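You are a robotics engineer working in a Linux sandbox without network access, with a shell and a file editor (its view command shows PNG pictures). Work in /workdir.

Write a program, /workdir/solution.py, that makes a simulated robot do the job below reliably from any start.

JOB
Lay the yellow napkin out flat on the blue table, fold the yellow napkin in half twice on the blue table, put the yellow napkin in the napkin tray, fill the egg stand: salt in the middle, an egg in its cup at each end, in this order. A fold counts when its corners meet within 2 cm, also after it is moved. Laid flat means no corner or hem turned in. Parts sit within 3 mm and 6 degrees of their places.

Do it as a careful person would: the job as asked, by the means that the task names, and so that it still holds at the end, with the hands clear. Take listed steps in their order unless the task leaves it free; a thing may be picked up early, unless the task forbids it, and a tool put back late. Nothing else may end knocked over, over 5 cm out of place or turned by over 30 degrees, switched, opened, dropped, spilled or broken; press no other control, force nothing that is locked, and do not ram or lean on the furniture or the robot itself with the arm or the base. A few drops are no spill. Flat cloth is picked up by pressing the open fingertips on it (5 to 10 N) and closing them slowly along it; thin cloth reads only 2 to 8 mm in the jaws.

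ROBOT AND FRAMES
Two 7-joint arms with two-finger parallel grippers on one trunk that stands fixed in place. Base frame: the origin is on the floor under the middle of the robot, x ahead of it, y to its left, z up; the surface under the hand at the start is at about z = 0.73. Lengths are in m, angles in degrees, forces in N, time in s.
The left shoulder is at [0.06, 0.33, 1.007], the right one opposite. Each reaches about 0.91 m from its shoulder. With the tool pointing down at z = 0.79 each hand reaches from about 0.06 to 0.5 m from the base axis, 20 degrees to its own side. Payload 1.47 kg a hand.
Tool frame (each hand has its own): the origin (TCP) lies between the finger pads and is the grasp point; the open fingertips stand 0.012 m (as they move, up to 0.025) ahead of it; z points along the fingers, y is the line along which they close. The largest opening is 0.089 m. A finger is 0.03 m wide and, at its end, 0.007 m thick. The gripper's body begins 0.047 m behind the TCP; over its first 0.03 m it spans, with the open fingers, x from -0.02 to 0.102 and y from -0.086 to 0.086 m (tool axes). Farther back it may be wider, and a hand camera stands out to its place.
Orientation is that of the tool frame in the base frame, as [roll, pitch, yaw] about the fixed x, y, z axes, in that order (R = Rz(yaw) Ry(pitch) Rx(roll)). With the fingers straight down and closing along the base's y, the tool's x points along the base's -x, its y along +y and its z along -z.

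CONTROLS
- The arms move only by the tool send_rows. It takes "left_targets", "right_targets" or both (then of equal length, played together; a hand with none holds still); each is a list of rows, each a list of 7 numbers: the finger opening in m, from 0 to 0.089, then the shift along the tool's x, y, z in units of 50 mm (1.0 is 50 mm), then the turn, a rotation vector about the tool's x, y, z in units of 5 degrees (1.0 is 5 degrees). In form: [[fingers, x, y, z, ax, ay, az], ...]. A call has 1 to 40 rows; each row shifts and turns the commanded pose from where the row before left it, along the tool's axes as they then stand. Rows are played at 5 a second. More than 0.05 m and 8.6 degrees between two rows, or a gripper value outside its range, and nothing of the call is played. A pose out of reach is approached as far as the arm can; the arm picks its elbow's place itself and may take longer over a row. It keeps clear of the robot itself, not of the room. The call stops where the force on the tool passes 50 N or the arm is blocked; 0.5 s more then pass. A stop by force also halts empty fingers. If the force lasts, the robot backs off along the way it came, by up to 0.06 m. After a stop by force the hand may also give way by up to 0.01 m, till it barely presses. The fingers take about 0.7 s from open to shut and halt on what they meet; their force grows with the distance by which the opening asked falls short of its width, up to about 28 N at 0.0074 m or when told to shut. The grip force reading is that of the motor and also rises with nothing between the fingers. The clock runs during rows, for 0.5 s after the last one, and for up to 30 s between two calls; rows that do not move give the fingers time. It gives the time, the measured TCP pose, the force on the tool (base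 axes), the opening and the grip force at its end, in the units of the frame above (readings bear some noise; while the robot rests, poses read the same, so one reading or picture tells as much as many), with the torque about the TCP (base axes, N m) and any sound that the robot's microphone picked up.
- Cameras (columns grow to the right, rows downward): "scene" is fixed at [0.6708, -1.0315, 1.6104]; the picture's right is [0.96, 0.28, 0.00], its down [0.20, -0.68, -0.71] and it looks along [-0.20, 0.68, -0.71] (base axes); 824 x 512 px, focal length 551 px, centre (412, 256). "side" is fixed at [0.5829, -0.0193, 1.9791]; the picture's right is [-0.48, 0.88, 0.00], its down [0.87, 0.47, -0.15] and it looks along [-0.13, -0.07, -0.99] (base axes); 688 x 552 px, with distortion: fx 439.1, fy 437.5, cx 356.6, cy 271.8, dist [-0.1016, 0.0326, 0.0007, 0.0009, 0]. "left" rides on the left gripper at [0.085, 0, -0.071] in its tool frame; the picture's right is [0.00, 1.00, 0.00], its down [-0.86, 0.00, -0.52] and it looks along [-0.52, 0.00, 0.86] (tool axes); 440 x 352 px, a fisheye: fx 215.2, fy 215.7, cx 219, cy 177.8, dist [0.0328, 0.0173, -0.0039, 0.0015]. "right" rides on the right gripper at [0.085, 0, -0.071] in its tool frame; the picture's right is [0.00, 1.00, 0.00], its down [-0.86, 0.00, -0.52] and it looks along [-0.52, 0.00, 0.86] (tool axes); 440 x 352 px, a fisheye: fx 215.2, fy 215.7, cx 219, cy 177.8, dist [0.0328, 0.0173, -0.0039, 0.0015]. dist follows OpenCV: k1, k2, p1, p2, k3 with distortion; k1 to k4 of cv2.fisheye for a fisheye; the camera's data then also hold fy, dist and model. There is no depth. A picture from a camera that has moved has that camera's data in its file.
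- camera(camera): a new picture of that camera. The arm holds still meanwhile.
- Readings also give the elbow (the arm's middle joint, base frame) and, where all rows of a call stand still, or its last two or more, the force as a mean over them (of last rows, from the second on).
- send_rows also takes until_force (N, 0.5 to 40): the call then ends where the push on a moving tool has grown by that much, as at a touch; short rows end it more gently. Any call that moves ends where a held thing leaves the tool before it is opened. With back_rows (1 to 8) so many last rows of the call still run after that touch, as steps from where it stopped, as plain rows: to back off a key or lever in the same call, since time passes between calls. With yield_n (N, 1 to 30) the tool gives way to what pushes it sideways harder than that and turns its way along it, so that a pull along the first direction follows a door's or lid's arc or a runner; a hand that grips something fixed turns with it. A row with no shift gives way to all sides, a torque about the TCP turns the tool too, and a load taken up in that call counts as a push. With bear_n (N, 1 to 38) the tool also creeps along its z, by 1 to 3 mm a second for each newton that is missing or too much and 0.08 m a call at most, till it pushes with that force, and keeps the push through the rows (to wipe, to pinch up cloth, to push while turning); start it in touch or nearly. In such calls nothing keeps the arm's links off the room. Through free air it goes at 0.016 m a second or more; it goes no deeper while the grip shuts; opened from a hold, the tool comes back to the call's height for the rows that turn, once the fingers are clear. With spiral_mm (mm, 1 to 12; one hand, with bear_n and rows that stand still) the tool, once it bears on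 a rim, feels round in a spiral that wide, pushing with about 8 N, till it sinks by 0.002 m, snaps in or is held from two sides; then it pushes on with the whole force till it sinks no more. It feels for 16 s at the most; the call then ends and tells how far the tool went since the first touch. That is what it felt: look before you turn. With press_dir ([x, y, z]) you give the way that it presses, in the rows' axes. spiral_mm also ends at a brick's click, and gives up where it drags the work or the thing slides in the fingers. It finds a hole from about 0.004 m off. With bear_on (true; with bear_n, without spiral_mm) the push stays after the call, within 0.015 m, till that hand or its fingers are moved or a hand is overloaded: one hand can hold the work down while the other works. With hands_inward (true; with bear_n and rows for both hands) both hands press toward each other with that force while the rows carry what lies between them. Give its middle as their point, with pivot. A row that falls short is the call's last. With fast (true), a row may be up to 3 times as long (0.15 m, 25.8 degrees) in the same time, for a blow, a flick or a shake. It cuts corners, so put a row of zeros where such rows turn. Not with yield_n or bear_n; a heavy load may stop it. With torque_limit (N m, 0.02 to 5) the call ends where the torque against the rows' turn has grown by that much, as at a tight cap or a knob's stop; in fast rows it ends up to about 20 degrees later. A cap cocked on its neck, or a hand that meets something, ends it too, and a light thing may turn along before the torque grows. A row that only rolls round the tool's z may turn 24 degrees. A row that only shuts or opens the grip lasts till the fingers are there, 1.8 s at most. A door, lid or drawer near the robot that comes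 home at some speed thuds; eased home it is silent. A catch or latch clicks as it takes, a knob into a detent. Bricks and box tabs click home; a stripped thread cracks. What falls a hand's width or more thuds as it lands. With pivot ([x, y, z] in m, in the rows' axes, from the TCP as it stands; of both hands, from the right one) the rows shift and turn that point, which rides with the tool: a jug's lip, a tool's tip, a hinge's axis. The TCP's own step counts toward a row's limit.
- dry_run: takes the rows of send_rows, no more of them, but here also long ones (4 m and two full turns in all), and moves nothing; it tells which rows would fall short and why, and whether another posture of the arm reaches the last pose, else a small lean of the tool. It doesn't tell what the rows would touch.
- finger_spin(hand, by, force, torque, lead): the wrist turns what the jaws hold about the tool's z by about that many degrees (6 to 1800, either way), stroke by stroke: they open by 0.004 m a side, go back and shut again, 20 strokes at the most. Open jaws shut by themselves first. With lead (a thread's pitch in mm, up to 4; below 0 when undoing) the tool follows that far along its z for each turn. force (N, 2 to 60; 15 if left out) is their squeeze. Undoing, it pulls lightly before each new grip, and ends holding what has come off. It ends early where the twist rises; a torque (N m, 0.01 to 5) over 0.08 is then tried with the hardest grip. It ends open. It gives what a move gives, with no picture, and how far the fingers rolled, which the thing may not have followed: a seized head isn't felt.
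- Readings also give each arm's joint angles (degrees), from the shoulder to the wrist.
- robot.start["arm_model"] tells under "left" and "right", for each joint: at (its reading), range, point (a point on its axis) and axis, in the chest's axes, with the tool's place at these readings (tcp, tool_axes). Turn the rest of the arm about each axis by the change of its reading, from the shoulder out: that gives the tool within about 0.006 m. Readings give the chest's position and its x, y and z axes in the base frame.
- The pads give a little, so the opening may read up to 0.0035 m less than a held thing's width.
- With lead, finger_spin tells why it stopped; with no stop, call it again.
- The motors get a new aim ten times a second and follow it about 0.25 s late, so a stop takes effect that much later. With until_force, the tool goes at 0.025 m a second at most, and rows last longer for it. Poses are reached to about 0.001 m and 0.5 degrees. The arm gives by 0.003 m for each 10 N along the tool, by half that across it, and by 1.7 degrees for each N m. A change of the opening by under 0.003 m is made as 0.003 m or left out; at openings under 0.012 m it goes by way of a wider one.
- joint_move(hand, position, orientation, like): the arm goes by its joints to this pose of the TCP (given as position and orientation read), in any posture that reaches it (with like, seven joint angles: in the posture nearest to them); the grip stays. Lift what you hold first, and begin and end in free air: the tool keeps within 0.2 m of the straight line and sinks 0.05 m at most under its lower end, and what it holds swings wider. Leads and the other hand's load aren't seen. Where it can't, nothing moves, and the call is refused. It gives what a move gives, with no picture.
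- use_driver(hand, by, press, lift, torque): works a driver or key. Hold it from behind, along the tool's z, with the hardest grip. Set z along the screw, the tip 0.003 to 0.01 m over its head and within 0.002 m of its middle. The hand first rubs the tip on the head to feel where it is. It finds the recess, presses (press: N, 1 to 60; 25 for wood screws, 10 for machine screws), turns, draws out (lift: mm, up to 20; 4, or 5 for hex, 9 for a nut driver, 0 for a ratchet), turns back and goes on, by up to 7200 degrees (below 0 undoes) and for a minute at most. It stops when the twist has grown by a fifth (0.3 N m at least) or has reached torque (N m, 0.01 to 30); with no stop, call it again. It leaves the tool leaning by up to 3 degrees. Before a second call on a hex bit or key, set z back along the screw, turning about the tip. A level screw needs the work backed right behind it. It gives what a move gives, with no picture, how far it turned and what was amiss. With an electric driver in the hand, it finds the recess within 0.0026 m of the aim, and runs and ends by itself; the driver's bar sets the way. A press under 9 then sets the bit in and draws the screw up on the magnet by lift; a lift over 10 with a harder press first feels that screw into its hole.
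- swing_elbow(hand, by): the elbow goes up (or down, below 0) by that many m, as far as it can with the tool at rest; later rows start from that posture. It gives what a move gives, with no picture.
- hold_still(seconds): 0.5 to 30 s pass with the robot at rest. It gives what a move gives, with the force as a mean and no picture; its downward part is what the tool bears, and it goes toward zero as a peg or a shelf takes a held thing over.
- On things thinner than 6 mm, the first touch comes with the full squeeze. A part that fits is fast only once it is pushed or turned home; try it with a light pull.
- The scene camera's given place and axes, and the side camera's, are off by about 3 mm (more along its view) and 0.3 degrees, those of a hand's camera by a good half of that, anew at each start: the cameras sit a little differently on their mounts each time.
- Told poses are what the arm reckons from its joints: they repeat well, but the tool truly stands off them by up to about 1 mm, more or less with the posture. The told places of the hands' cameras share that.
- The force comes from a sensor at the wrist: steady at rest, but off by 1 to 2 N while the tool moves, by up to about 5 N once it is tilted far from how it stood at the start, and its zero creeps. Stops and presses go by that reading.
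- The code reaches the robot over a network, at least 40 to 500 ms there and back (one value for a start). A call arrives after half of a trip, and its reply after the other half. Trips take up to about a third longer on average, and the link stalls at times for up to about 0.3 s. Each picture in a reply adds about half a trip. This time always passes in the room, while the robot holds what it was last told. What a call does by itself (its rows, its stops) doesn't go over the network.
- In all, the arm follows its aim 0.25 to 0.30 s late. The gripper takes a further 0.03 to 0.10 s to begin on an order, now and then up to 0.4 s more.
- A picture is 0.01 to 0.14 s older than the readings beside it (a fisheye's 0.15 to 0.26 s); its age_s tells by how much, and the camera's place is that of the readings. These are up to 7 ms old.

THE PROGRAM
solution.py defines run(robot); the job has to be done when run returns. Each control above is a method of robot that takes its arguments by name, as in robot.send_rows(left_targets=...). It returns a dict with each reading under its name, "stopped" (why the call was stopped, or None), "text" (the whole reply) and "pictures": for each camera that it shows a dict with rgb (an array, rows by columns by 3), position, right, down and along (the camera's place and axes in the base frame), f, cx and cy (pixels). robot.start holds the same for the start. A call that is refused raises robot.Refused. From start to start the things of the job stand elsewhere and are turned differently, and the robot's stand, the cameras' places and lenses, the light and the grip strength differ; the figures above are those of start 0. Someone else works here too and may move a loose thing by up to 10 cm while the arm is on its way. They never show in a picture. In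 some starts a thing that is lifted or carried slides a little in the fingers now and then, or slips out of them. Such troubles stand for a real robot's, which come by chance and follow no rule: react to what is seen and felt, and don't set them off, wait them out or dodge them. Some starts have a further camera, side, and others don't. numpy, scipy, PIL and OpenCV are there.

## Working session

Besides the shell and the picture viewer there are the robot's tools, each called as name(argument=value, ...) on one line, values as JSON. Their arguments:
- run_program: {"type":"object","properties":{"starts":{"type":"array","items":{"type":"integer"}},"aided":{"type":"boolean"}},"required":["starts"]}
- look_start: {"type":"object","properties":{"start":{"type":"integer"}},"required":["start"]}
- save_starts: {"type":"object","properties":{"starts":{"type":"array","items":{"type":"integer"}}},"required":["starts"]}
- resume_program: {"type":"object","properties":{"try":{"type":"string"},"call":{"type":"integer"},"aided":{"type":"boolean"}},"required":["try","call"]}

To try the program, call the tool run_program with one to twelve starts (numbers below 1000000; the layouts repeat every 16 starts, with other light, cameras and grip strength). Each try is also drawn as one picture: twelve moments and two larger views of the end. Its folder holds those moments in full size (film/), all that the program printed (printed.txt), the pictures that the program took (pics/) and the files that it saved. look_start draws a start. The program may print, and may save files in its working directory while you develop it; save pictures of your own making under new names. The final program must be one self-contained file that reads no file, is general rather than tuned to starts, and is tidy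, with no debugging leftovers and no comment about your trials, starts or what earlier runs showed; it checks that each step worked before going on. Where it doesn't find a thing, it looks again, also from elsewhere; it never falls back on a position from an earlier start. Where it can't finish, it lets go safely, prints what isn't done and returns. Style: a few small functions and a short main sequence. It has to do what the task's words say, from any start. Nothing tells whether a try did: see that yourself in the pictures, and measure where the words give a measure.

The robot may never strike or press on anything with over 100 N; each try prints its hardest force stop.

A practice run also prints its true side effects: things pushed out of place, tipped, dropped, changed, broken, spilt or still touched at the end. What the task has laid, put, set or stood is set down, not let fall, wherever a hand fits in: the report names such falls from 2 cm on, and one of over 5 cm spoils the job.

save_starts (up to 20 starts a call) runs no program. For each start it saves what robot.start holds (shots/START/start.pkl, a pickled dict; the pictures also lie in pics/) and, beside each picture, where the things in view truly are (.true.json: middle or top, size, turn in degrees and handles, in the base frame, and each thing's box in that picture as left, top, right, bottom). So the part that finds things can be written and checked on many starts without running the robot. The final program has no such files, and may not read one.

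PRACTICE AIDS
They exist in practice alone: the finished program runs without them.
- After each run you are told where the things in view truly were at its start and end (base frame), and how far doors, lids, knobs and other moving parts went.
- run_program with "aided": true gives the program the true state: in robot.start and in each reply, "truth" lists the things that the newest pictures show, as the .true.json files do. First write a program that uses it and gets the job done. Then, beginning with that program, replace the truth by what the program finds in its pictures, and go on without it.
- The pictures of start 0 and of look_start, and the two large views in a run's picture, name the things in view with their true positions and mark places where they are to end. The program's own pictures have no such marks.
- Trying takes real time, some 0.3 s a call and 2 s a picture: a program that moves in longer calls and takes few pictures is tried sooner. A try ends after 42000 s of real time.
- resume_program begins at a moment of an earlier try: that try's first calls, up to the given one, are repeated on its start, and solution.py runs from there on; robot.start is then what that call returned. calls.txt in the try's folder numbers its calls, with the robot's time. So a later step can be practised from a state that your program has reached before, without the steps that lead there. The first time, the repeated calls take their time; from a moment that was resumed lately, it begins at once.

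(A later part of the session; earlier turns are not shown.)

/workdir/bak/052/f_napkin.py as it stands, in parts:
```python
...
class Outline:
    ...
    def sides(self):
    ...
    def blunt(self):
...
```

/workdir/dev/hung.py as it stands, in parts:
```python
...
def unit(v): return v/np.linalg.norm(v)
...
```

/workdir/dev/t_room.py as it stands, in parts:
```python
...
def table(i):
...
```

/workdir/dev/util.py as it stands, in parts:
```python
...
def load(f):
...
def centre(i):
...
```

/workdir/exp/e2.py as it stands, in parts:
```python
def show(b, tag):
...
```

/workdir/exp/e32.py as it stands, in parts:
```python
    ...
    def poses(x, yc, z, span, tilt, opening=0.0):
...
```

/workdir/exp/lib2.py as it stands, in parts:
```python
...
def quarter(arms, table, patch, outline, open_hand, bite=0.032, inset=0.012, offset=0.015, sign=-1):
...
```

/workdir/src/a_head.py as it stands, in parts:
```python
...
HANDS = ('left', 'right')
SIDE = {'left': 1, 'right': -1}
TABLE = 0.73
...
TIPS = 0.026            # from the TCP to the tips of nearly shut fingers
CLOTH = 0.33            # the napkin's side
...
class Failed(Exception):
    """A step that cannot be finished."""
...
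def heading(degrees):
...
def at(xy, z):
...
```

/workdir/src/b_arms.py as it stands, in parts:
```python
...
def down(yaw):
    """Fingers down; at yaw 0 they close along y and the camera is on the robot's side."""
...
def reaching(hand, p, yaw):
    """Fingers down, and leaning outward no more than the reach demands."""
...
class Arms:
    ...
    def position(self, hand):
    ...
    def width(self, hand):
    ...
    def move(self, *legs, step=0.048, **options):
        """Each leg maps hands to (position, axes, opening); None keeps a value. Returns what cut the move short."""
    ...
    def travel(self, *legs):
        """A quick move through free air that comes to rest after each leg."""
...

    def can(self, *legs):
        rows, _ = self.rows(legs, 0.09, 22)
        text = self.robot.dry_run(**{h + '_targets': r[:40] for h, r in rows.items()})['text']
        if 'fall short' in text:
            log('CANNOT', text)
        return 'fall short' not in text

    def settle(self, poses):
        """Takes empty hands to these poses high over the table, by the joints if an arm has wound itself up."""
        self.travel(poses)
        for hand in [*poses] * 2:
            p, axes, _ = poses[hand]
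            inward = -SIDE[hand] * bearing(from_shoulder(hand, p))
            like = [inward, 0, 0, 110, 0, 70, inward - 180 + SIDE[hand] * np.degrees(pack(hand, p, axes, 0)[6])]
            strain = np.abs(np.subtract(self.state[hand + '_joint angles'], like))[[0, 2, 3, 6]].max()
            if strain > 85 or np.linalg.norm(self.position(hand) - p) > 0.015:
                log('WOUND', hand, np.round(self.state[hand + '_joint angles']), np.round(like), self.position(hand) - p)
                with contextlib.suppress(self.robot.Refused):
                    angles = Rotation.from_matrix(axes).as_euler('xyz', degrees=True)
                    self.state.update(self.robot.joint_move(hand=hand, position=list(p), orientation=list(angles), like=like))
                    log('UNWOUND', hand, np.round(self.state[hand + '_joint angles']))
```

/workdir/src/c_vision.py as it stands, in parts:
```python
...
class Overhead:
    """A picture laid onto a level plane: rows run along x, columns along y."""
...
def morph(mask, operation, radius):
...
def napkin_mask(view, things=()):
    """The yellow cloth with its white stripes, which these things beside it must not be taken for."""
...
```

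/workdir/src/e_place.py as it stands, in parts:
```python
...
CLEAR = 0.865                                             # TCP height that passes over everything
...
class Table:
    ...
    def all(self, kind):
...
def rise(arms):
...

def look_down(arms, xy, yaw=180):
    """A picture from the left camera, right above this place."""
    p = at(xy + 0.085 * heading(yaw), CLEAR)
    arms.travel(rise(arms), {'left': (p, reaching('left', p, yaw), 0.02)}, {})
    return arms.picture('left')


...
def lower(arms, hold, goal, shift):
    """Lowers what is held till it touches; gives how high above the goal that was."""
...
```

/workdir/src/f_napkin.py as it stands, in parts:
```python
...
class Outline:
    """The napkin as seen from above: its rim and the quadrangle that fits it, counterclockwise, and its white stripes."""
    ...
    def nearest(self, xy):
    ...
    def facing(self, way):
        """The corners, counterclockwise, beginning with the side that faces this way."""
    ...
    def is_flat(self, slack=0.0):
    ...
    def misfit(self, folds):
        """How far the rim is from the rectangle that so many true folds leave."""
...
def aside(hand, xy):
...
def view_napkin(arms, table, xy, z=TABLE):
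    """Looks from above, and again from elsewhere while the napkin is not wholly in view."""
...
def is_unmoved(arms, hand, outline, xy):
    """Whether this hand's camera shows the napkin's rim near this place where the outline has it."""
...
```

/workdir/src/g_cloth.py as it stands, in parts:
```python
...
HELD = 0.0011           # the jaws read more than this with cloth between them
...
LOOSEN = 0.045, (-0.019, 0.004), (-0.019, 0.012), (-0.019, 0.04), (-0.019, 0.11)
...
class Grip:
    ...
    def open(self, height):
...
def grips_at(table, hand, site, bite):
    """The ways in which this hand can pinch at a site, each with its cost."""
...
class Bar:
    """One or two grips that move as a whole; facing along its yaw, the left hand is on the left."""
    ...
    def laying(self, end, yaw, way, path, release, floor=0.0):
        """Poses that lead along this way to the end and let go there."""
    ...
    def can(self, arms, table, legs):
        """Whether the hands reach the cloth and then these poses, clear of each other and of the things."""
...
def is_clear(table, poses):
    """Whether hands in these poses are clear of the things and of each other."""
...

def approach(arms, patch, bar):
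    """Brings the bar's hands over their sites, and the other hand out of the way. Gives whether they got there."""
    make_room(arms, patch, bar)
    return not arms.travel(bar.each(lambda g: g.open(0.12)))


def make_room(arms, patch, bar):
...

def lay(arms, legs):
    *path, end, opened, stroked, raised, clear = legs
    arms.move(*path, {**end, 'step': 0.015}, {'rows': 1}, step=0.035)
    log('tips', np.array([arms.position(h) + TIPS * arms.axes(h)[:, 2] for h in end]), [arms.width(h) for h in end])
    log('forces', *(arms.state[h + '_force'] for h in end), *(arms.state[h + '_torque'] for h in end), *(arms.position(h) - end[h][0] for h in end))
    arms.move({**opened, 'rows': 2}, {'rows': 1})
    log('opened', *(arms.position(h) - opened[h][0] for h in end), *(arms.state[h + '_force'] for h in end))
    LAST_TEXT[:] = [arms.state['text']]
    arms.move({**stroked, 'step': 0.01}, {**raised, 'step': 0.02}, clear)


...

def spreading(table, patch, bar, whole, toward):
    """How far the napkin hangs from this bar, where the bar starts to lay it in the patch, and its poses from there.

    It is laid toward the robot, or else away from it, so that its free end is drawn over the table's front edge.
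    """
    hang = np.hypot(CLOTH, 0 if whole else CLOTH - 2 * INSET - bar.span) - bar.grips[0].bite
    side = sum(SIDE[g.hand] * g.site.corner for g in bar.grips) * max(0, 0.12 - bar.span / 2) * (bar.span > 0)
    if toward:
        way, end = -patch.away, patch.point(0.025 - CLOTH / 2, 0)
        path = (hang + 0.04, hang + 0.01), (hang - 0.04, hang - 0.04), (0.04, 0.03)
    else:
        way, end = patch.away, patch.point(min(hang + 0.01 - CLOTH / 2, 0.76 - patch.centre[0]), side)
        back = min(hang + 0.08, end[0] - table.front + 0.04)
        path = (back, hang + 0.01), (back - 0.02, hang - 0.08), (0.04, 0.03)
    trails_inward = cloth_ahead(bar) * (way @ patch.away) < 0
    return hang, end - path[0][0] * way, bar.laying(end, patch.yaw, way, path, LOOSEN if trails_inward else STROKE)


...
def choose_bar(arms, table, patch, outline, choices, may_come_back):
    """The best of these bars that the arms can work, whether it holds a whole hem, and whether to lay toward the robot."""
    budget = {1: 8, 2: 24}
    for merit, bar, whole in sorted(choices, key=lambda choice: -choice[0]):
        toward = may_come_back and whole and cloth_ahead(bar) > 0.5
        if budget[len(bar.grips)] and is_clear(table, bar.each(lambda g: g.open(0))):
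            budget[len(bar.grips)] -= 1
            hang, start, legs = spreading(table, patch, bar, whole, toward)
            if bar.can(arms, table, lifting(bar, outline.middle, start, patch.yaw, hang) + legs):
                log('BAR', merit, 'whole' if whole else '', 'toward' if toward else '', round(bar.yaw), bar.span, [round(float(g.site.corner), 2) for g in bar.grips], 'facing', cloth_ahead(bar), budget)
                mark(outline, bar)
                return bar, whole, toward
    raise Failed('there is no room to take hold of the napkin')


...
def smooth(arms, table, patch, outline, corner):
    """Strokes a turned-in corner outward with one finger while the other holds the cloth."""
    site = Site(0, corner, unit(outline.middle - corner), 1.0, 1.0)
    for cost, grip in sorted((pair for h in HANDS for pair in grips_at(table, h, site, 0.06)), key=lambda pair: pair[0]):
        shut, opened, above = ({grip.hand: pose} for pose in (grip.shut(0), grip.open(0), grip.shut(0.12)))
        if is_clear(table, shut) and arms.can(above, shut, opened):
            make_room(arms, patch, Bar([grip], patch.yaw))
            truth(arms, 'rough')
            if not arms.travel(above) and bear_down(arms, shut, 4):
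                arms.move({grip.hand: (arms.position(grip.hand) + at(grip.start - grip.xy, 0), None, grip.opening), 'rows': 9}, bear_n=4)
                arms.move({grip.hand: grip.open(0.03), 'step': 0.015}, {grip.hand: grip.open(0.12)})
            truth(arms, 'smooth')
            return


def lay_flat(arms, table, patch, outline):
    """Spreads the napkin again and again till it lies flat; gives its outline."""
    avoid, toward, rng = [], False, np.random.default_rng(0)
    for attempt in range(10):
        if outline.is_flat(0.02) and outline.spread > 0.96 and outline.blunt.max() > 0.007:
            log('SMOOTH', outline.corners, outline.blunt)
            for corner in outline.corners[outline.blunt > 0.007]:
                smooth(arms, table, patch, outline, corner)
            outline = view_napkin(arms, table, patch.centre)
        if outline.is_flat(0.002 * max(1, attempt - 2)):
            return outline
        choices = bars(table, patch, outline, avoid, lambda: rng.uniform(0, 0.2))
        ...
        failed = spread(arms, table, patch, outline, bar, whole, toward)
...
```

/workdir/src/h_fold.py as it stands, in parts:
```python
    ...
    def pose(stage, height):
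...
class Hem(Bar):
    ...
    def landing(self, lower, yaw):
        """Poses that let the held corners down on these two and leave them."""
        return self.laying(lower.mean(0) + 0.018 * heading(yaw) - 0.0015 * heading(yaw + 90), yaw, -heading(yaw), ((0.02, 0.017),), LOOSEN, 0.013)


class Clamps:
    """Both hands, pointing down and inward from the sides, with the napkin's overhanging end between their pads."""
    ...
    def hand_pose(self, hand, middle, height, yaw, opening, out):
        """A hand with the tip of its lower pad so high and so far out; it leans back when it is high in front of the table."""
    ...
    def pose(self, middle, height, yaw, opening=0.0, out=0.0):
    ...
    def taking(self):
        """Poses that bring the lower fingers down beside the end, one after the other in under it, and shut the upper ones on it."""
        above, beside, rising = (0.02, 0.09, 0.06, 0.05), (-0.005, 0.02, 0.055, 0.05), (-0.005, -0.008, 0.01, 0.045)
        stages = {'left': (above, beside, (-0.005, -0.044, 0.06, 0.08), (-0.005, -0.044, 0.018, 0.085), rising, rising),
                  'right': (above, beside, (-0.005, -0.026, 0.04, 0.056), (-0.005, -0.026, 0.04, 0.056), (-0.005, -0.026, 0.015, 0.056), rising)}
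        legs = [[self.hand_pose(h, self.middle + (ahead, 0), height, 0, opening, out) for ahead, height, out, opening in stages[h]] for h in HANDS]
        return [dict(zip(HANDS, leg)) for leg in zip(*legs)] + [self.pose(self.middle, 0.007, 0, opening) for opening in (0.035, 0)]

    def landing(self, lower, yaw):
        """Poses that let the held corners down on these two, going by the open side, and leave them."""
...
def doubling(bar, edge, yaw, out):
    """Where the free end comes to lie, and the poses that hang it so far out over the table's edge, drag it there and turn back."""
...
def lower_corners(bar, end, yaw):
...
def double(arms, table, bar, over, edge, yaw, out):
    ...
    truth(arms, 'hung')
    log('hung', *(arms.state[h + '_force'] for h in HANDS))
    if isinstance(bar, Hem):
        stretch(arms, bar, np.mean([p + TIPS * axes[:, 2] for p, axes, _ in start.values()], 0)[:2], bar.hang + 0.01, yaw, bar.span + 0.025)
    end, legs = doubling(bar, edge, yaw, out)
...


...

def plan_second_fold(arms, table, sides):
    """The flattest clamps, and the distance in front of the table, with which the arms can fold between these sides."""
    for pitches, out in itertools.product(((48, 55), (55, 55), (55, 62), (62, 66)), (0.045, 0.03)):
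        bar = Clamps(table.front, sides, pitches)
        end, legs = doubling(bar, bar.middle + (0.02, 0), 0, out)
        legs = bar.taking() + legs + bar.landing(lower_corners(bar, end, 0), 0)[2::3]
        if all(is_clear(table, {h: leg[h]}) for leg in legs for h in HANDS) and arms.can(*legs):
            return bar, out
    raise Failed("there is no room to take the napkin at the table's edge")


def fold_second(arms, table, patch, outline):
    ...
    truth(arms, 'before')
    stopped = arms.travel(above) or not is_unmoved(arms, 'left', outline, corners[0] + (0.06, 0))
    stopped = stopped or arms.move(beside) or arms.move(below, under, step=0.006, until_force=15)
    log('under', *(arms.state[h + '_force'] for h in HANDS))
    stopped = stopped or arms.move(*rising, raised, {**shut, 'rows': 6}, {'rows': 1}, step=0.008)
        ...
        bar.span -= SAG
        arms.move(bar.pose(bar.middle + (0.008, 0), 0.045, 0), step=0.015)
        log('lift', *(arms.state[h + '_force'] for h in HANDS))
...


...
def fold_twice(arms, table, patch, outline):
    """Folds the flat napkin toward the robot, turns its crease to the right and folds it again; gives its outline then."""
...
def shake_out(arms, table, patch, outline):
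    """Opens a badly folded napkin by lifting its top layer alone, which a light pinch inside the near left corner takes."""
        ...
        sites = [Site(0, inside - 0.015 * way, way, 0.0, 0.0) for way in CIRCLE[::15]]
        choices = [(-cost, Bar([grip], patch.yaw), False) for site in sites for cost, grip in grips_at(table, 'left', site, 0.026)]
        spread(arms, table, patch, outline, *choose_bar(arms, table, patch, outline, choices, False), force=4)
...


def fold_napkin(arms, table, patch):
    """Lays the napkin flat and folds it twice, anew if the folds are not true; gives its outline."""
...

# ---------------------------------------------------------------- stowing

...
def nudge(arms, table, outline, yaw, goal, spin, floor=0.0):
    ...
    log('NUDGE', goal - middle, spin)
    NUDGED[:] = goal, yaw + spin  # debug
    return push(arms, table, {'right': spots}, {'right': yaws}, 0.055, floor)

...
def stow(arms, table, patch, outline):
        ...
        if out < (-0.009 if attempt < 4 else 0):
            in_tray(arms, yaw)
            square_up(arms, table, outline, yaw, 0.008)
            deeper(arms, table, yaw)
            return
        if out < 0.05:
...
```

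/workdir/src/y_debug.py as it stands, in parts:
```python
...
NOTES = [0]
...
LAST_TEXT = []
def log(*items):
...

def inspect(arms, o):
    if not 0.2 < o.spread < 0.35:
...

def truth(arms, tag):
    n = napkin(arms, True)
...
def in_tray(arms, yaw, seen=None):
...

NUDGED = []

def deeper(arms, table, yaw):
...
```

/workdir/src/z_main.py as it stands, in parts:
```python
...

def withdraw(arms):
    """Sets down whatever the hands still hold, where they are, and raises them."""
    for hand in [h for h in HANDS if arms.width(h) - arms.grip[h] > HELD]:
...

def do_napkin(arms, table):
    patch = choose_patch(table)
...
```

```bash
cd /workdir; mkdir -p bak/057 && cp src/* bak/057/; python3 - <<'E'
def sub(f, a, b, n=1):
    s=open(f).read(); assert s.count(a)>=1, (f,a); assert n==0 or s.count(a)==n, (f,a,s.count(a)); open(f,'w').write(s.replace(a,b))
B,G,H,Z,Y,P='src/b_arms.py','src/g_cloth.py','src/h_fold.py','src/z_main.py','src/y_debug.py','src/e_place.py'
sub(B,"""    def can(self, *legs):
        rows, _ = self.rows(legs, 0.09, 22)
""","""    def can(self, *legs, step=0.09):
        rows, _ = self.rows(legs, step, 22)
""")
sub(B,"""    def settle(self, poses):""","""    def swing_elbow(self, hand, by):
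        with contextlib.suppress(self.robot.Refused):
            self.state.update(self.robot.swing_elbow(hand=hand, by=by))

    def settle(self, poses):""")

# laying down
sub(G,'''def lay(arms, legs):
    *path, end, opened, stroked, raised, clear = legs
    arms.move(*path, {**end, 'step': 0.015}, {'rows': 1}, step=0.035)
''','''def is_down(arms, poses):
    return all(arms.position(h)[2] < p[2] + 0.03 and np.linalg.norm(arms.position(h) - p) < 0.08 for h, (p, _, _) in poses.items())


def lay(arms, legs):
    """Follows these poses down to the table, lets go there and leaves."""
    *path, end, opened, stroked, raised, clear = legs
    arms.move(*path, {**end, 'step': 0.015}, {'rows': 1}, step=0.035)
    if not is_down(arms, end):
        for hand in end:
            arms.swing_elbow(hand, 0.3)
        arms.move(end, {'rows': 1}, step=0.02)
    if not is_down(arms, end):
        raise Failed('the arms cannot lay the napkin down')
''')
sub(G,'''def approach(arms, patch, bar):''','''def withdraw(arms, table):
    """Sets down on the table whatever the hands still hold, and raises them."""
    held = [h for h in HANDS if arms.width(h) - arms.grip[h] > HELD]
    if held:
        inward = max(0, *(table.front + 0.2 - arms.position(h)[0] for h in held)) * (arms.width(held[0]) < 0.02)
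        arms.move({h: (arms.position(h) + (inward, 0, 0.02),) for h in held}, step=0.02)
        arms.move({h: (at(arms.position(h), TABLE + TIPS + 0.01),) for h in held}, step=0.005, until_force=3)
        arms.move({'rows': 4, **{h: (None, None, arms.width(h) + 0.015) for h in held}})
    arms.move({h: (at(arms.position(h), max(arms.position(h)[2], 0.95)),) for h in HANDS}, step=0.02)


def approach(arms, patch, bar):''')
sub(G,'''def spreading(table, patch, bar, whole, toward):''','''def farthest(patch, bar):
    """How far beyond the patch's centre the bar's hands reach the table with some bend left in the arms."""
    aside_by = max(0.33 - SIDE[h] * patch.centre[1] - bar.span / 2 for h in bar.hands)
    return min(0.76, 0.06 + np.sqrt(0.78 ** 2 - aside_by ** 2)) - patch.centre[0]


def spreading(table, patch, bar, whole, toward):''')
sub(G,"min(hang + 0.01 - CLOTH / 2, 0.76 - patch.centre[0])","min(hang + 0.01 - CLOTH / 2, farthest(patch, bar))")
sub(G,"key=lambda choice: -choice[0]):\n        toward","key=lambda choice: -choice[0] - 4 * farthest(patch, choice[1])):\n        toward")
sub(G,'''        if is_clear(table, shut) and arms.can(above, shut, opened):
            make_room(arms, patch, Bar([grip], patch.yaw))
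            truth''','''        make_room(arms, patch, Bar([grip], patch.yaw))
        if is_clear(table, shut) and arms.can(above, shut, opened):
            truth''')
sub(G,'''        if outline.is_flat(0.02) and outline.spread > 0.96 and outline.blunt.max() > 0.007:
            log('SMOOTH', outline.corners, outline.blunt)
            for corner in outline.corners[outline.blunt > 0.007]:
                smooth(arms, table, patch, outline, corner)
            outline = view_napkin(arms, table, patch.centre)
''','''        for index in range(4):
            corner = outline.facing(-patch.away)[index]
            if outline.is_flat(0.02) and outline.spread > 0.96 and np.linalg.norm(outline.nearest(corner) - corner) > 0.007:
                log('SMOOTH', index, outline.corners, outline.blunt)
                smooth(arms, table, patch, outline, corner)
                outline = view_napkin(arms, table, patch.centre)
''')

# folding
sub(H,"return self.laying(lower.mean(0) + 0.018 * heading(yaw) - 0.0015 * heading(yaw + 90), yaw, -heading(yaw), ((0.02, 0.017),), LOOSEN, 0.013)",
 "end = lower.mean(0) + 0.0195 * heading(yaw) - 0.0015 * heading(yaw + 90)\n        return self.laying(end, yaw - 1.7, -heading(yaw), ((0.02, 0.017),), LOOSEN, 0.013)")
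sub(H,'''        above, beside, rising = (0.02, 0.09, 0.06, 0.05), (-0.005, 0.02, 0.055, 0.05), (-0.005, -0.008, 0.01, 0.045)
        stages = {'left': (above, beside, (-0.005, -0.044, 0.06, 0.08), (-0.005, -0.044, 0.018, 0.085), rising, rising),
                  'right': (above, beside, (-0.005, -0.026, 0.04, 0.056), (-0.005, -0.026, 0.04, 0.056), (-0.005, -0.026, 0.015, 0.056), rising)}
        legs = [[self.hand_pose(h, self.middle + (ahead, 0), height, 0, opening, out) for ahead, height, out, opening in stages[h]] for h in HANDS]
        return [dict(zip(HANDS, leg)) for leg in zip(*legs)] + [self.pose(self.middle, 0.007, 0, opening) for opening in (0.035, 0)]
''','''        beside, rising = (0.02, 0.05, 0.055), (-0.008, 0.045, 0.01)
        stages = ((beside, (-0.044, 0.08, 0.06), (-0.044, 0.085, 0.018), rising, rising),
                  (beside, (-0.026, 0.056, 0.04), (-0.026, 0.056, 0.04), (-0.026, 0.056, 0.015), rising))
        low = [{h: self.hand_pose(h, self.middle - (back, 0), height, 0, opening, out)
                for h, back, (height, opening, out) in zip(HANDS, (0.005, 0.009), pair)} for pair in zip(*stages)]
        return [self.pose(self.middle + (0.02, 0), 0.09, 0, 0.05, 0.06), *low, *(self.pose(self.middle, 0.007, 0, opening) for opening in (0.035, 0))]

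    def lifted(self):
        return self.pose(self.middle + (0.008, 0), 0.045, 0)
''')
sub(H,'''def plan_second_fold(arms, table, sides):
    """The flattest clamps, and the distance in front of the table, with which the arms can fold between these sides."""
    for pitches, out in itertools.product(((48, 55), (55, 55), (55, 62), (62, 66)), (0.045, 0.03)):
        bar = Clamps(table.front, sides, pitches)
        end, legs = doubling(bar, bar.middle + (0.02, 0), 0, out)
        legs = bar.taking() + legs + bar.landing(lower_corners(bar, end, 0), 0)[2::3]
        if all(is_clear(table, {h: leg[h]}) for leg in legs for h in HANDS) and arms.can(*legs):
            return bar, out
''','''def poise(arms, bar):
    """Brings the clamps over the napkin's end and swings the elbows till the arms can take it; False if they cannot."""
    above, *legs = bar.taking()
    if arms.travel(above):
        return False
    arms.swing_elbow('left', 0.3)
    for by in (-0.06, -0.06, 0.3):
        posture(arms, 'above')
        if arms.can(*legs, bar.lifted(), step=0.012):
            return True
        arms.swing_elbow('right', by)
    return arms.can(*legs, bar.lifted(), step=0.012)


def plan_second_fold(arms, table, sides):
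    """The flattest clamps, and the distance in front of the table, with which the arms can fold between these sides."""
    for pitches in ((48, 55), (48, 62), (48, 48), (55, 55), (55, 62), (62, 66)):
        bar = Clamps(table.front, sides, pitches)
        if all(is_clear(table, {h: leg[h]}) for leg in bar.taking() for h in HANDS) and poise(arms, bar):
            for out in (0.08, 0.06, 0.045, 0.03):
                end, legs = doubling(bar, bar.middle + (0.02, 0), 0, out)
                legs += bar.landing(lower_corners(bar, end, 0), 0)[2::3]
                if all(is_clear(table, {h: leg[h]}) for leg in legs for h in HANDS) and arms.can(*bar.taking(), *legs):
                    return bar, out
''')
sub(H,"""    stopped = arms.travel(above) or not is_unmoved(arms, 'left', outline, corners[0] + (0.06, 0))
    stopped = stopped or arms.move(beside) or arms.move(below, under, step=0.006, until_force=15)
""","""    if not is_unmoved(arms, 'left', outline, corners[0] + (0.06, 0)):
        return
    stopped = arms.move(beside) or arms.move(below, under, step=0.006, until_force=15)
    posture(arms, 'under')
""")
sub(H,"arms.move(bar.pose(bar.middle + (0.008, 0), 0.045, 0), step=0.015)","arms.move(bar.lifted(), step=0.015)")
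sub(H,"    log('hung', *(arms.state[h + '_force'] for h in HANDS))\n","    log('hung', *(arms.state[h + '_force'] for h in HANDS))\n    posture(arms, 'hung')\n")
sub(H,"for site in sites for cost, grip in grips_at(table, 'left', site, 0.026)]","for site in sites for h in HANDS for cost, grip in grips_at(table, h, site, 0.026)]")
s=open(H).read(); i=s.index('def fold_napkin('); j=s.index('# ---------------------------------------------------------------- stowing')
s=s[:i]+'''def stagger(arms, outline):
    """How far inside the folded napkin's open corner, seen closely, the edges of its upper layers show."""
    corner, right, _, left = outline.facing(-heading(0))
    arms.travel({'right': aside('right', outline.middle), 'left': (at(corner + (-0.07, 0), 0.95), down(180))})
    view = Overhead(look_down(arms, corner + (0.01, 0), height=0.81), corner, 0.055, TABLE + 0.005, 0.0005)
    arms.travel({'left': (at(arms.position('left'), 0.95),)}, {'left': aside('left', outline.middle)})
    inward = (view.xy - corner) @ np.c_[unit(right - corner), unit(left - corner)]
    cloth = morph((view.red + view.yellow > 0.25) & (np.abs(inward - 0.01).max(-1) < 0.025), cv2.MORPH_ERODE, 4)
    shade, stripe = (np.stack(np.gradient(ndimage.gaussian_filter(plane, 1.3))) for plane in (view.light, view.yellow))
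    sudden = np.linalg.norm(shade - ndimage.median_filter(shade, (1, 15, 15)), axis=0)
    edges = cloth & (sudden - 0.5 * ndimage.maximum_filter(np.linalg.norm(stripe, axis=0), 3) > 0.01)
    note_close(arms, view, edges)
    return np.sort((inward[edges] - inward[cloth].min(0)).min(-1))[-40] + 0.002 if edges.sum() > 40 else 0.0


def fold_napkin(arms, table, patch):
    """Lays the napkin flat and folds it twice, anew while the folds are not true; gives its outline."""
    outline = view_napkin(arms, table, patch.centre)
    for attempt, slack in enumerate((0.0155, 0.0165, 0.018, 0.021, 0.025)):
        try:
            if attempt and min(outline.misfit(1), outline.misfit(2)) < 0.035:
                outline = shake_out(arms, table, patch, outline)
            outline = fold_twice(arms, table, patch, lay_flat(arms, table, patch, outline))
        except Failed as error:
            print(f'Starting on the napkin again: {error}')
            withdraw(arms, table)
            outline = view_napkin(arms, table, patch.centre)
        log('QUARTER', outline.misfit(2), outline.sides, outline.blunt)
        flaw = outline.misfit(2) + 0.7 * stagger(arms, outline) if outline.misfit(2) < 0.03 else 1  # debug
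        log('FLAW', flaw, slack)
        if flaw < slack:
            return outline
        if arms.state['time'] > 1100: break  # debug
    raise Failed('the napkin is not folded neatly')


'''+s[j:]
open(H,'w').write(s)
sub(H,"            deeper(arms, table, yaw)\n","            in_tray(arms, yaw)\n")
sub(P,'''def look_down(arms, xy, yaw=180):
    """A picture from the left camera, right above this place."""
    p = at(xy + 0.085 * heading(yaw), CLEAR)
    arms.travel(rise(arms), {'left': (p, reaching('left', p, yaw), 0.02)}, {})''','''def look_down(arms, xy, yaw=180, height=CLEAR):
    """A picture from the left camera, right above this place."""
    p = at(xy + 0.085 * heading(yaw), height)
    arms.travel(rise(arms), {'left': (p, reaching('left', p, yaw), 0.02)}, {})''')
s=open(Z).read(); i=s.index('def withdraw'); j=s.index('def do_napkin'); s=s[:i]+s[j:]
s=s.replace('        withdraw(arms)\n','        withdraw(arms, table)\n'); open(Z,'w').write(s)
s=open(Y).read(); i=s.index('def inspect'); j=s.index('def truth(')
s=s[:i]+'''def note_close(arms, view, edges):
    NOTES[0] += 1
    im = np.ascontiguousarray(cv2.remap(view.pic['rgb'], view.uv, None, cv2.INTER_CUBIC)[..., ::-1])
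    marked = im.copy()
    marked[edges] = (255, 0, 0)
    c = truth(arms, 'close')
    for q in [] if c is None else c:
        q = (view.lens + (q - view.lens) * (view.z - view.lens[2]) / (q[2] - view.lens[2]))[:2]
        cv2.circle(marked, tuple(int(round(x)) for x in (q - view.origin)[::-1] / view.cell), 2, (0, 255, 0), -1)
    im = cv2.resize(np.hstack([im[::-1, ::-1], marked[::-1, ::-1]]), None, fx=1.5, fy=1.5, interpolation=cv2.INTER_CUBIC)
    cv2.putText(im, '' if c is None else str(round(1000 * spatial.distance.pdist(c).max())), (5, 320), 0, 1, (0, 0, 0), 2)
    cv2.imwrite(f'close_{NOTES[0]:02d}.png', im)


def posture(arms, tag):
    log('POSTURE', tag, *(np.round(arms.state[h + '_joint angles']).astype(int) for h in HANDS), *(np.round(arms.state[h + '_elbow'], 2) for h in HANDS))


'''+s[j:]
s=s[:s.index('NUDGED = []')].rstrip()+'\n'
open(Y,'w').write(s)
sub(H,"    NUDGED[:] = goal, yaw + spin  # debug\n","")
sub(G,"    LAST_TEXT[:] = [arms.state['text']]\n","")
E
sh build.sh; cat dev/t_flow.py | head -120; cat dev/fake.py | head -80
```

```text
"""napkin flow offline on painted rectangles, for layouts given as args"""
import sys,os,time,glob,traceback
sys.path[:0]=['/workdir','/workdir/dev']
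os.makedirs('/tmp/fk',exist_ok=True); os.chdir('/tmp/fk')
import numpy as np,cv2
from fake import Fake
from util import load
from synth import paint
import solution as S, t_room
S.peek=S.shot=S.truth=S.mark=S.note=S.inspect=lambda *a:0
S.calibrate=S.clear_patch=S.fill_stand=lambda *a:0
over=S.overhang; f1,f2=S.fold_first,S.fold_second
lay,slide,tow,nudge,doubling,nc,spread=S.lay,S.slide,S.tow,S.nudge,S.doubling,S.near_corners,S.spread
if os.environ.get('REDO'):
    ft=S.fold_twice
    def once(*a):
        o=ft(*a)
        if not N.get('redone'): N['redone']=1; o.blunt[0]=.02
        return o
    S.fold_twice=once
if os.environ.get('EARS'):
    lf=S.lay_flat
    def ears(arms,table,patch,o):
        o=lf(arms,table,patch,o)
        for c in o.corners: S.smooth(arms,table,patch,o,c); S.log('SMOOTHED',c,[arms.position(h) for h in S.HANDS])
        return o
    S.lay_flat=ears
for i in map(int,sys.argv[1:]):
    os.system('rm -f /tmp/fk/*'); S.ARMS.clear()
    robot=Fake(i,[]); tab=t_room.table(i); patch=S.choose_patch(tab)
    tab.things=[t for t in tab.things if t.kind in S.BLOCKS or S.gap(patch.corners,t.xy)>.06]; tab.survey=lambda *a:0
    N=dict(c=patch.centre.copy(),size=[.31,.33],yaw=patch.yaw,mode='')
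    def picture(self,hand):
        base=dict(robot.start['pictures'][hand]); A=self.axes(hand)
        base.update(position=self.position(hand)+A@[.085,0,-.071],right=A@[0,1,0],down=A@[-.856,0,-.517],along=A@[-.517,0,.856],rgb=np.full((352,440,3),(125,160,195),np.uint8))
        base['hue']=S.table_hue(base); p=paint(base,N['c'],N['size'],N['yaw']); self.state['pictures']={hand:p}; return p
    S.Arms.picture=picture
    def mylay(arms,legs):
        lay(arms,legs)
        if N['mode']=='': N.update(size=[.33,.33],c=patch.centre.copy(),yaw=patch.yaw)
        if N['mode']=='stow': N.update(c=tab.one('tray').xy+(.03,0),yaw=tab.one('tray').yaw+8)
    def myslide(arms,table,o,way,centre,spins):
        s=slide(arms,table,o,way,centre,spins); N.update(c=centre.copy(),yaw=N['yaw']+s)
        N['c'][0]+=max(0,table.front+.02-S.box(N['c'],N['size'],N['yaw'])[:,0].min()); return s
    def mynudge(arms,table,o,yaw,goal,spin,*a):
        ok=nudge(arms,table,o,yaw,goal,spin,*a)
        if ok: N.update(c=goal.copy(),yaw=N['yaw']+spin)
        return ok
    def mydoubling(bar,edge,yaw,out):
        end,legs=doubling(bar,edge,yaw,out); N['next']=dict(c=end+.0825*S.heading(yaw),size=[.165,.33 if bar.span>.2 else .165],yaw=yaw); return end,legs
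    def mync(arms,t,e,w):
        if arms.width('left')<.01: N.update(N['next'])
        return nc(arms,t,e,w)
    S.fold_first=lambda *a:(N.update(mode='fold'),f1(*a))[1]
    S.fold_second=lambda *a:(N.update(mode='fold'),f2(*a))[1]
    def myover(arms,table,p,o):
        over(arms,table,p,o); e,_=S.choose_lane(table,p,.3,[0]); N.update(c=e+(.165-S.OVERHANG+.001,0),yaw=-90)
    S.overhang=myover; S.front_edge=lambda v,r:r
    S.tow=lambda *a:(N.update(mode='stow'),tow(*a))[1]
    S.spread=lambda *a,**k:(N.update(mode=''),spread(*a,**k))[1]
    S.lay,S.slide,S.nudge,S.doubling,S.near_corners=mylay,myslide,mynudge,mydoubling,mync
    T=S.Table; S.Table=lambda arms:tab
    t=time.time(); S.run(robot); S.Table=T
    print('== layout',i,round(time.time()-t,1),'s',flush=True)
    os.system("grep -E '%s' log.txt | cut -c1-%d"%(os.environ.get('G','BAR|FOLD|OVERH|Failed|SLIDE|STOW|File|HALF|QUARTER|TRAY|NUDGE|LINE|BLOCKED'),int(os.environ.get('W',200))))
"""kinematic stand-in for syntax checks; napkin views come from a list of pictures"""
import numpy as np,pickle,sys
from scipy.spatial.transform import Rotation as R
from util import truth,load
class Fake:
    class Refused(Exception): pass
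    def __init__(s,i,pics=None):
        s.start=pickle.load(open(f'/workdir/shots/{i}/start.pkl','rb')); s.start['truth']=truth(i); s.r=dict(s.start); s.pics=pics or []
    def play(s,k,r):
        n=0; f=3 if k.get('fast') else 1
        for h in('left','right'):
            rows=k.get(h+'_targets')
            if not rows: continue
            assert len(rows)<=40; n=len(rows)
            p=np.array(r[h+'_position']); A=R.from_euler('xyz',r[h+'_orientation'],degrees=True)
            for w in rows:
                assert np.linalg.norm(w[1:4])<=f*1.0001 and np.linalg.norm(w[4:])*5<=f*8.6 and 0<=w[0]<=.089,w
                p=p+A.apply(np.array(w[1:4])*.05); A=A*R.from_rotvec(np.array(w[4:])*5,degrees=True)
            r[h+'_position']=p.tolist(); r[h+'_orientation']=A.as_euler('xyz',degrees=True).tolist(); r[h+'_width']=max(.002,w[0])
        r['time']+=.2*n+.6
    def send_rows(s,**k):
        s.play(k,s.r); return dict(s.r)
    def joint_move(s,**k): return dict(s.r)
    def dry_run(s,**k):
        s.play(dict(k,fast=True),dict(s.r)); return dict(text='every row is in reach')
    def camera(s,camera):
        s.r['time']+=.4
        napkin=camera=='right' and s.pics and abs(s.r['right_position'][2]-1.079)<.003
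        r=dict(s.r); r['pictures']={camera:s.pics.pop(0) if napkin else dict(s.start['pictures'][camera])}; return r
```

```bash
cd /workdir; sed -i 's/    def joint_move(s,\*\*k): return dict(s.r)/    def joint_move(s,**k): return dict(s.r)\n    def swing_elbow(s,**k): return dict(s.r)/' dev/fake.py; sed -i 's/S.note=S.inspect=/S.note=S.note_close=/' dev/t_flow.py; REDO=1 EARS=1 W=150 G='FOLD|Failed|File|Error|FLAW|STOW' timeout 550 python3 dev/t_flow.py 0 4 5 9 2>&1 | tail -60
```

```text
== layout 0 6.6 s
  90.4 FOLD out 0.040 lane [0.27, -0.19] 0 span 0.294
 142.6 FOLD out 0.080 {'left': 48, 'right': 55} [0.25, -0.197] span 0.084
 177.2 FLAW 0.020 0.015
 204.2 UNFOLD 0.163 0.163
 260.4 FOLD out 0.040 lane [0.27, -0.19] 0 span 0.294
 312.6 FOLD out 0.080 {'left': 48, 'right': 55} [0.25, -0.197] span 0.084
 347.2 FLAW 0.002 0.017
 361.0 STOW tray [0.43, -0.536] -84.000 cost 11.084 yaws -118.907 -128.973 final 45.027
== layout 4 4.6 s
  80.0 FOLD out 0.040 lane [0.42, -0.105] 0 span 0.294
 132.0 FOLD out 0.080 {'left': 48, 'right': 55} [0.4, -0.112] span 0.084
 166.6 FLAW 0.020 0.015
 192.8 UNFOLD 0.163 0.163
 238.0 FOLD out 0.040 lane [0.42, -0.105] 0 span 0.294
 290.0 FOLD out 0.080 {'left': 48, 'right': 55} [0.4, -0.112] span 0.084
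 324.6 FLAW 0.002 0.017
 336.0 STOW tray [0.714, -0.423] -76.000 cost 42.190 yaws -67.219 -31.115 final 44.885
== layout 5 5.0 s
  89.6 FOLD out 0.040 lane [0.27, -0.025] 0 span 0.294
 143.6 FOLD out 0.080 {'left': 48, 'right': 55} [0.25, -0.0375] span 0.085
 178.2 FLAW 0.020 0.015
 205.0 UNFOLD 0.162 0.163
 259.8 FOLD out 0.040 lane [0.27, -0.025] 0 span 0.294
 313.8 FOLD out 0.080 {'left': 48, 'right': 55} [0.25, -0.0375] span 0.085
 348.4 FLAW 0.002 0.017
 361.0 STOW tray [0.452, -0.367] -117.000 cost 21.494 yaws -92.126 -72.051 final 44.949
== layout 9 5.9 s
  73.6 FOLD out 0.040 lane [0.32, -0.06] 4 span 0.294
 126.0 FOLD out 0.080 {'left': 48, 'right': 55} [0.3, -0.067] span 0.084
 160.6 FLAW 0.020 0.015
 187.2 UNFOLD 0.163 0.163
 226.8 FOLD out 0.040 lane [0.32, -0.06] 4 span 0.294
 279.2 FOLD out 0.080 {'left': 48, 'right': 55} [0.3, -0.067] span 0.084
 313.8 FLAW 0.002 0.017
 325.2 STOW tray [0.574, -0.366] -89.000 cost 41.518 yaws -84.100 -44.102 final 44.898
```

```bash
cd /workdir; cat > dev/quarter_flaw.py <<'E'
import sys,pickle,types; sys.path[:0]=['/workdir','/workdir/dev']
from util import *; import solution as S
from scipy import spatial
D=pickle.load(open(sys.argv[1] if sys.argv[1:] else 'v/quarter.pkl','rb')); T=[]; S.note_close=lambda *a:0
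arms=types.SimpleNamespace(travel=lambda *a:0,position=lambda h:np.zeros(3))
for s in D:
    p=s['over']; c=s['own']; true=spatial.distance.pdist(c).max()*1000
    if true>60: continue
    view=S.Overhead(p,c[:,:2].mean(0)+(.08,-.08),0.2); o=S.Outline(view,S.napkin_mask(view))
    s['close'].setdefault('hue',p['hue']); S.look_down=lambda *a,**k:s['close']
    T.append((true,s['name'],o.misfit(2)*1000,S.stagger(arms,o)*1000))
print(' | '.join('%2.0f %s m%2.0f s%2.0f f%4.1f'%(*t,t[2]+.7*t[3]) for t in sorted(T)))
E
python3 dev/quarter_flaw.py; mkdir -p bak/058; cp src/* bak/058/
```

```text
 5 054_127 m 9 s 4 f12.2 |  8 054_118 m10 s 5 f13.8 | 11 054_120 m 9 s 3 f10.7 | 13 054_114 m 9 s 5 f12.0 | 14 052_109 m15 s 8 f20.3 | 14 054_124 m12 s 0 f11.7 | 15 048_91 m10 s10 f16.3 | 16 054_126 m 9 s12 f17.8 | 17 052_99 m 7 s 5 f10.7 | 18 048_89 m12 s12 f20.6 | 18 052_111 m14 s 8 f19.4 | 19 048_82 m 5 s12 f13.1 | 19 048_80 m 4 s14 f14.2 | 20 054_120 m14 s 8 f19.5 | 21 052_110 m12 s11 f19.1 | 21 054_115 m18 s 6 f21.5 | 22 052_108 m17 s 0 f16.9 | 24 052_98 m17 s19 f30.3 | 24 052_101 m19 s 0 f18.6 | 24 052_100 m20 s12 f28.2 | 25 052_103 m22 s 5 f25.9 | 26 048_95 m17 s 8 f23.3 | 26 054_116 m10 s13 f19.0 | 28 054_115 m26 s 5 f29.7 | 28 048_83 m 6 s17 f18.2 | 29 052_96 m15 s11 f22.3 | 31 048_86 m20 s24 f36.7 | 32 048_81 m20 s18 f32.5 | 32 054_121 m17 s13 f26.5
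```

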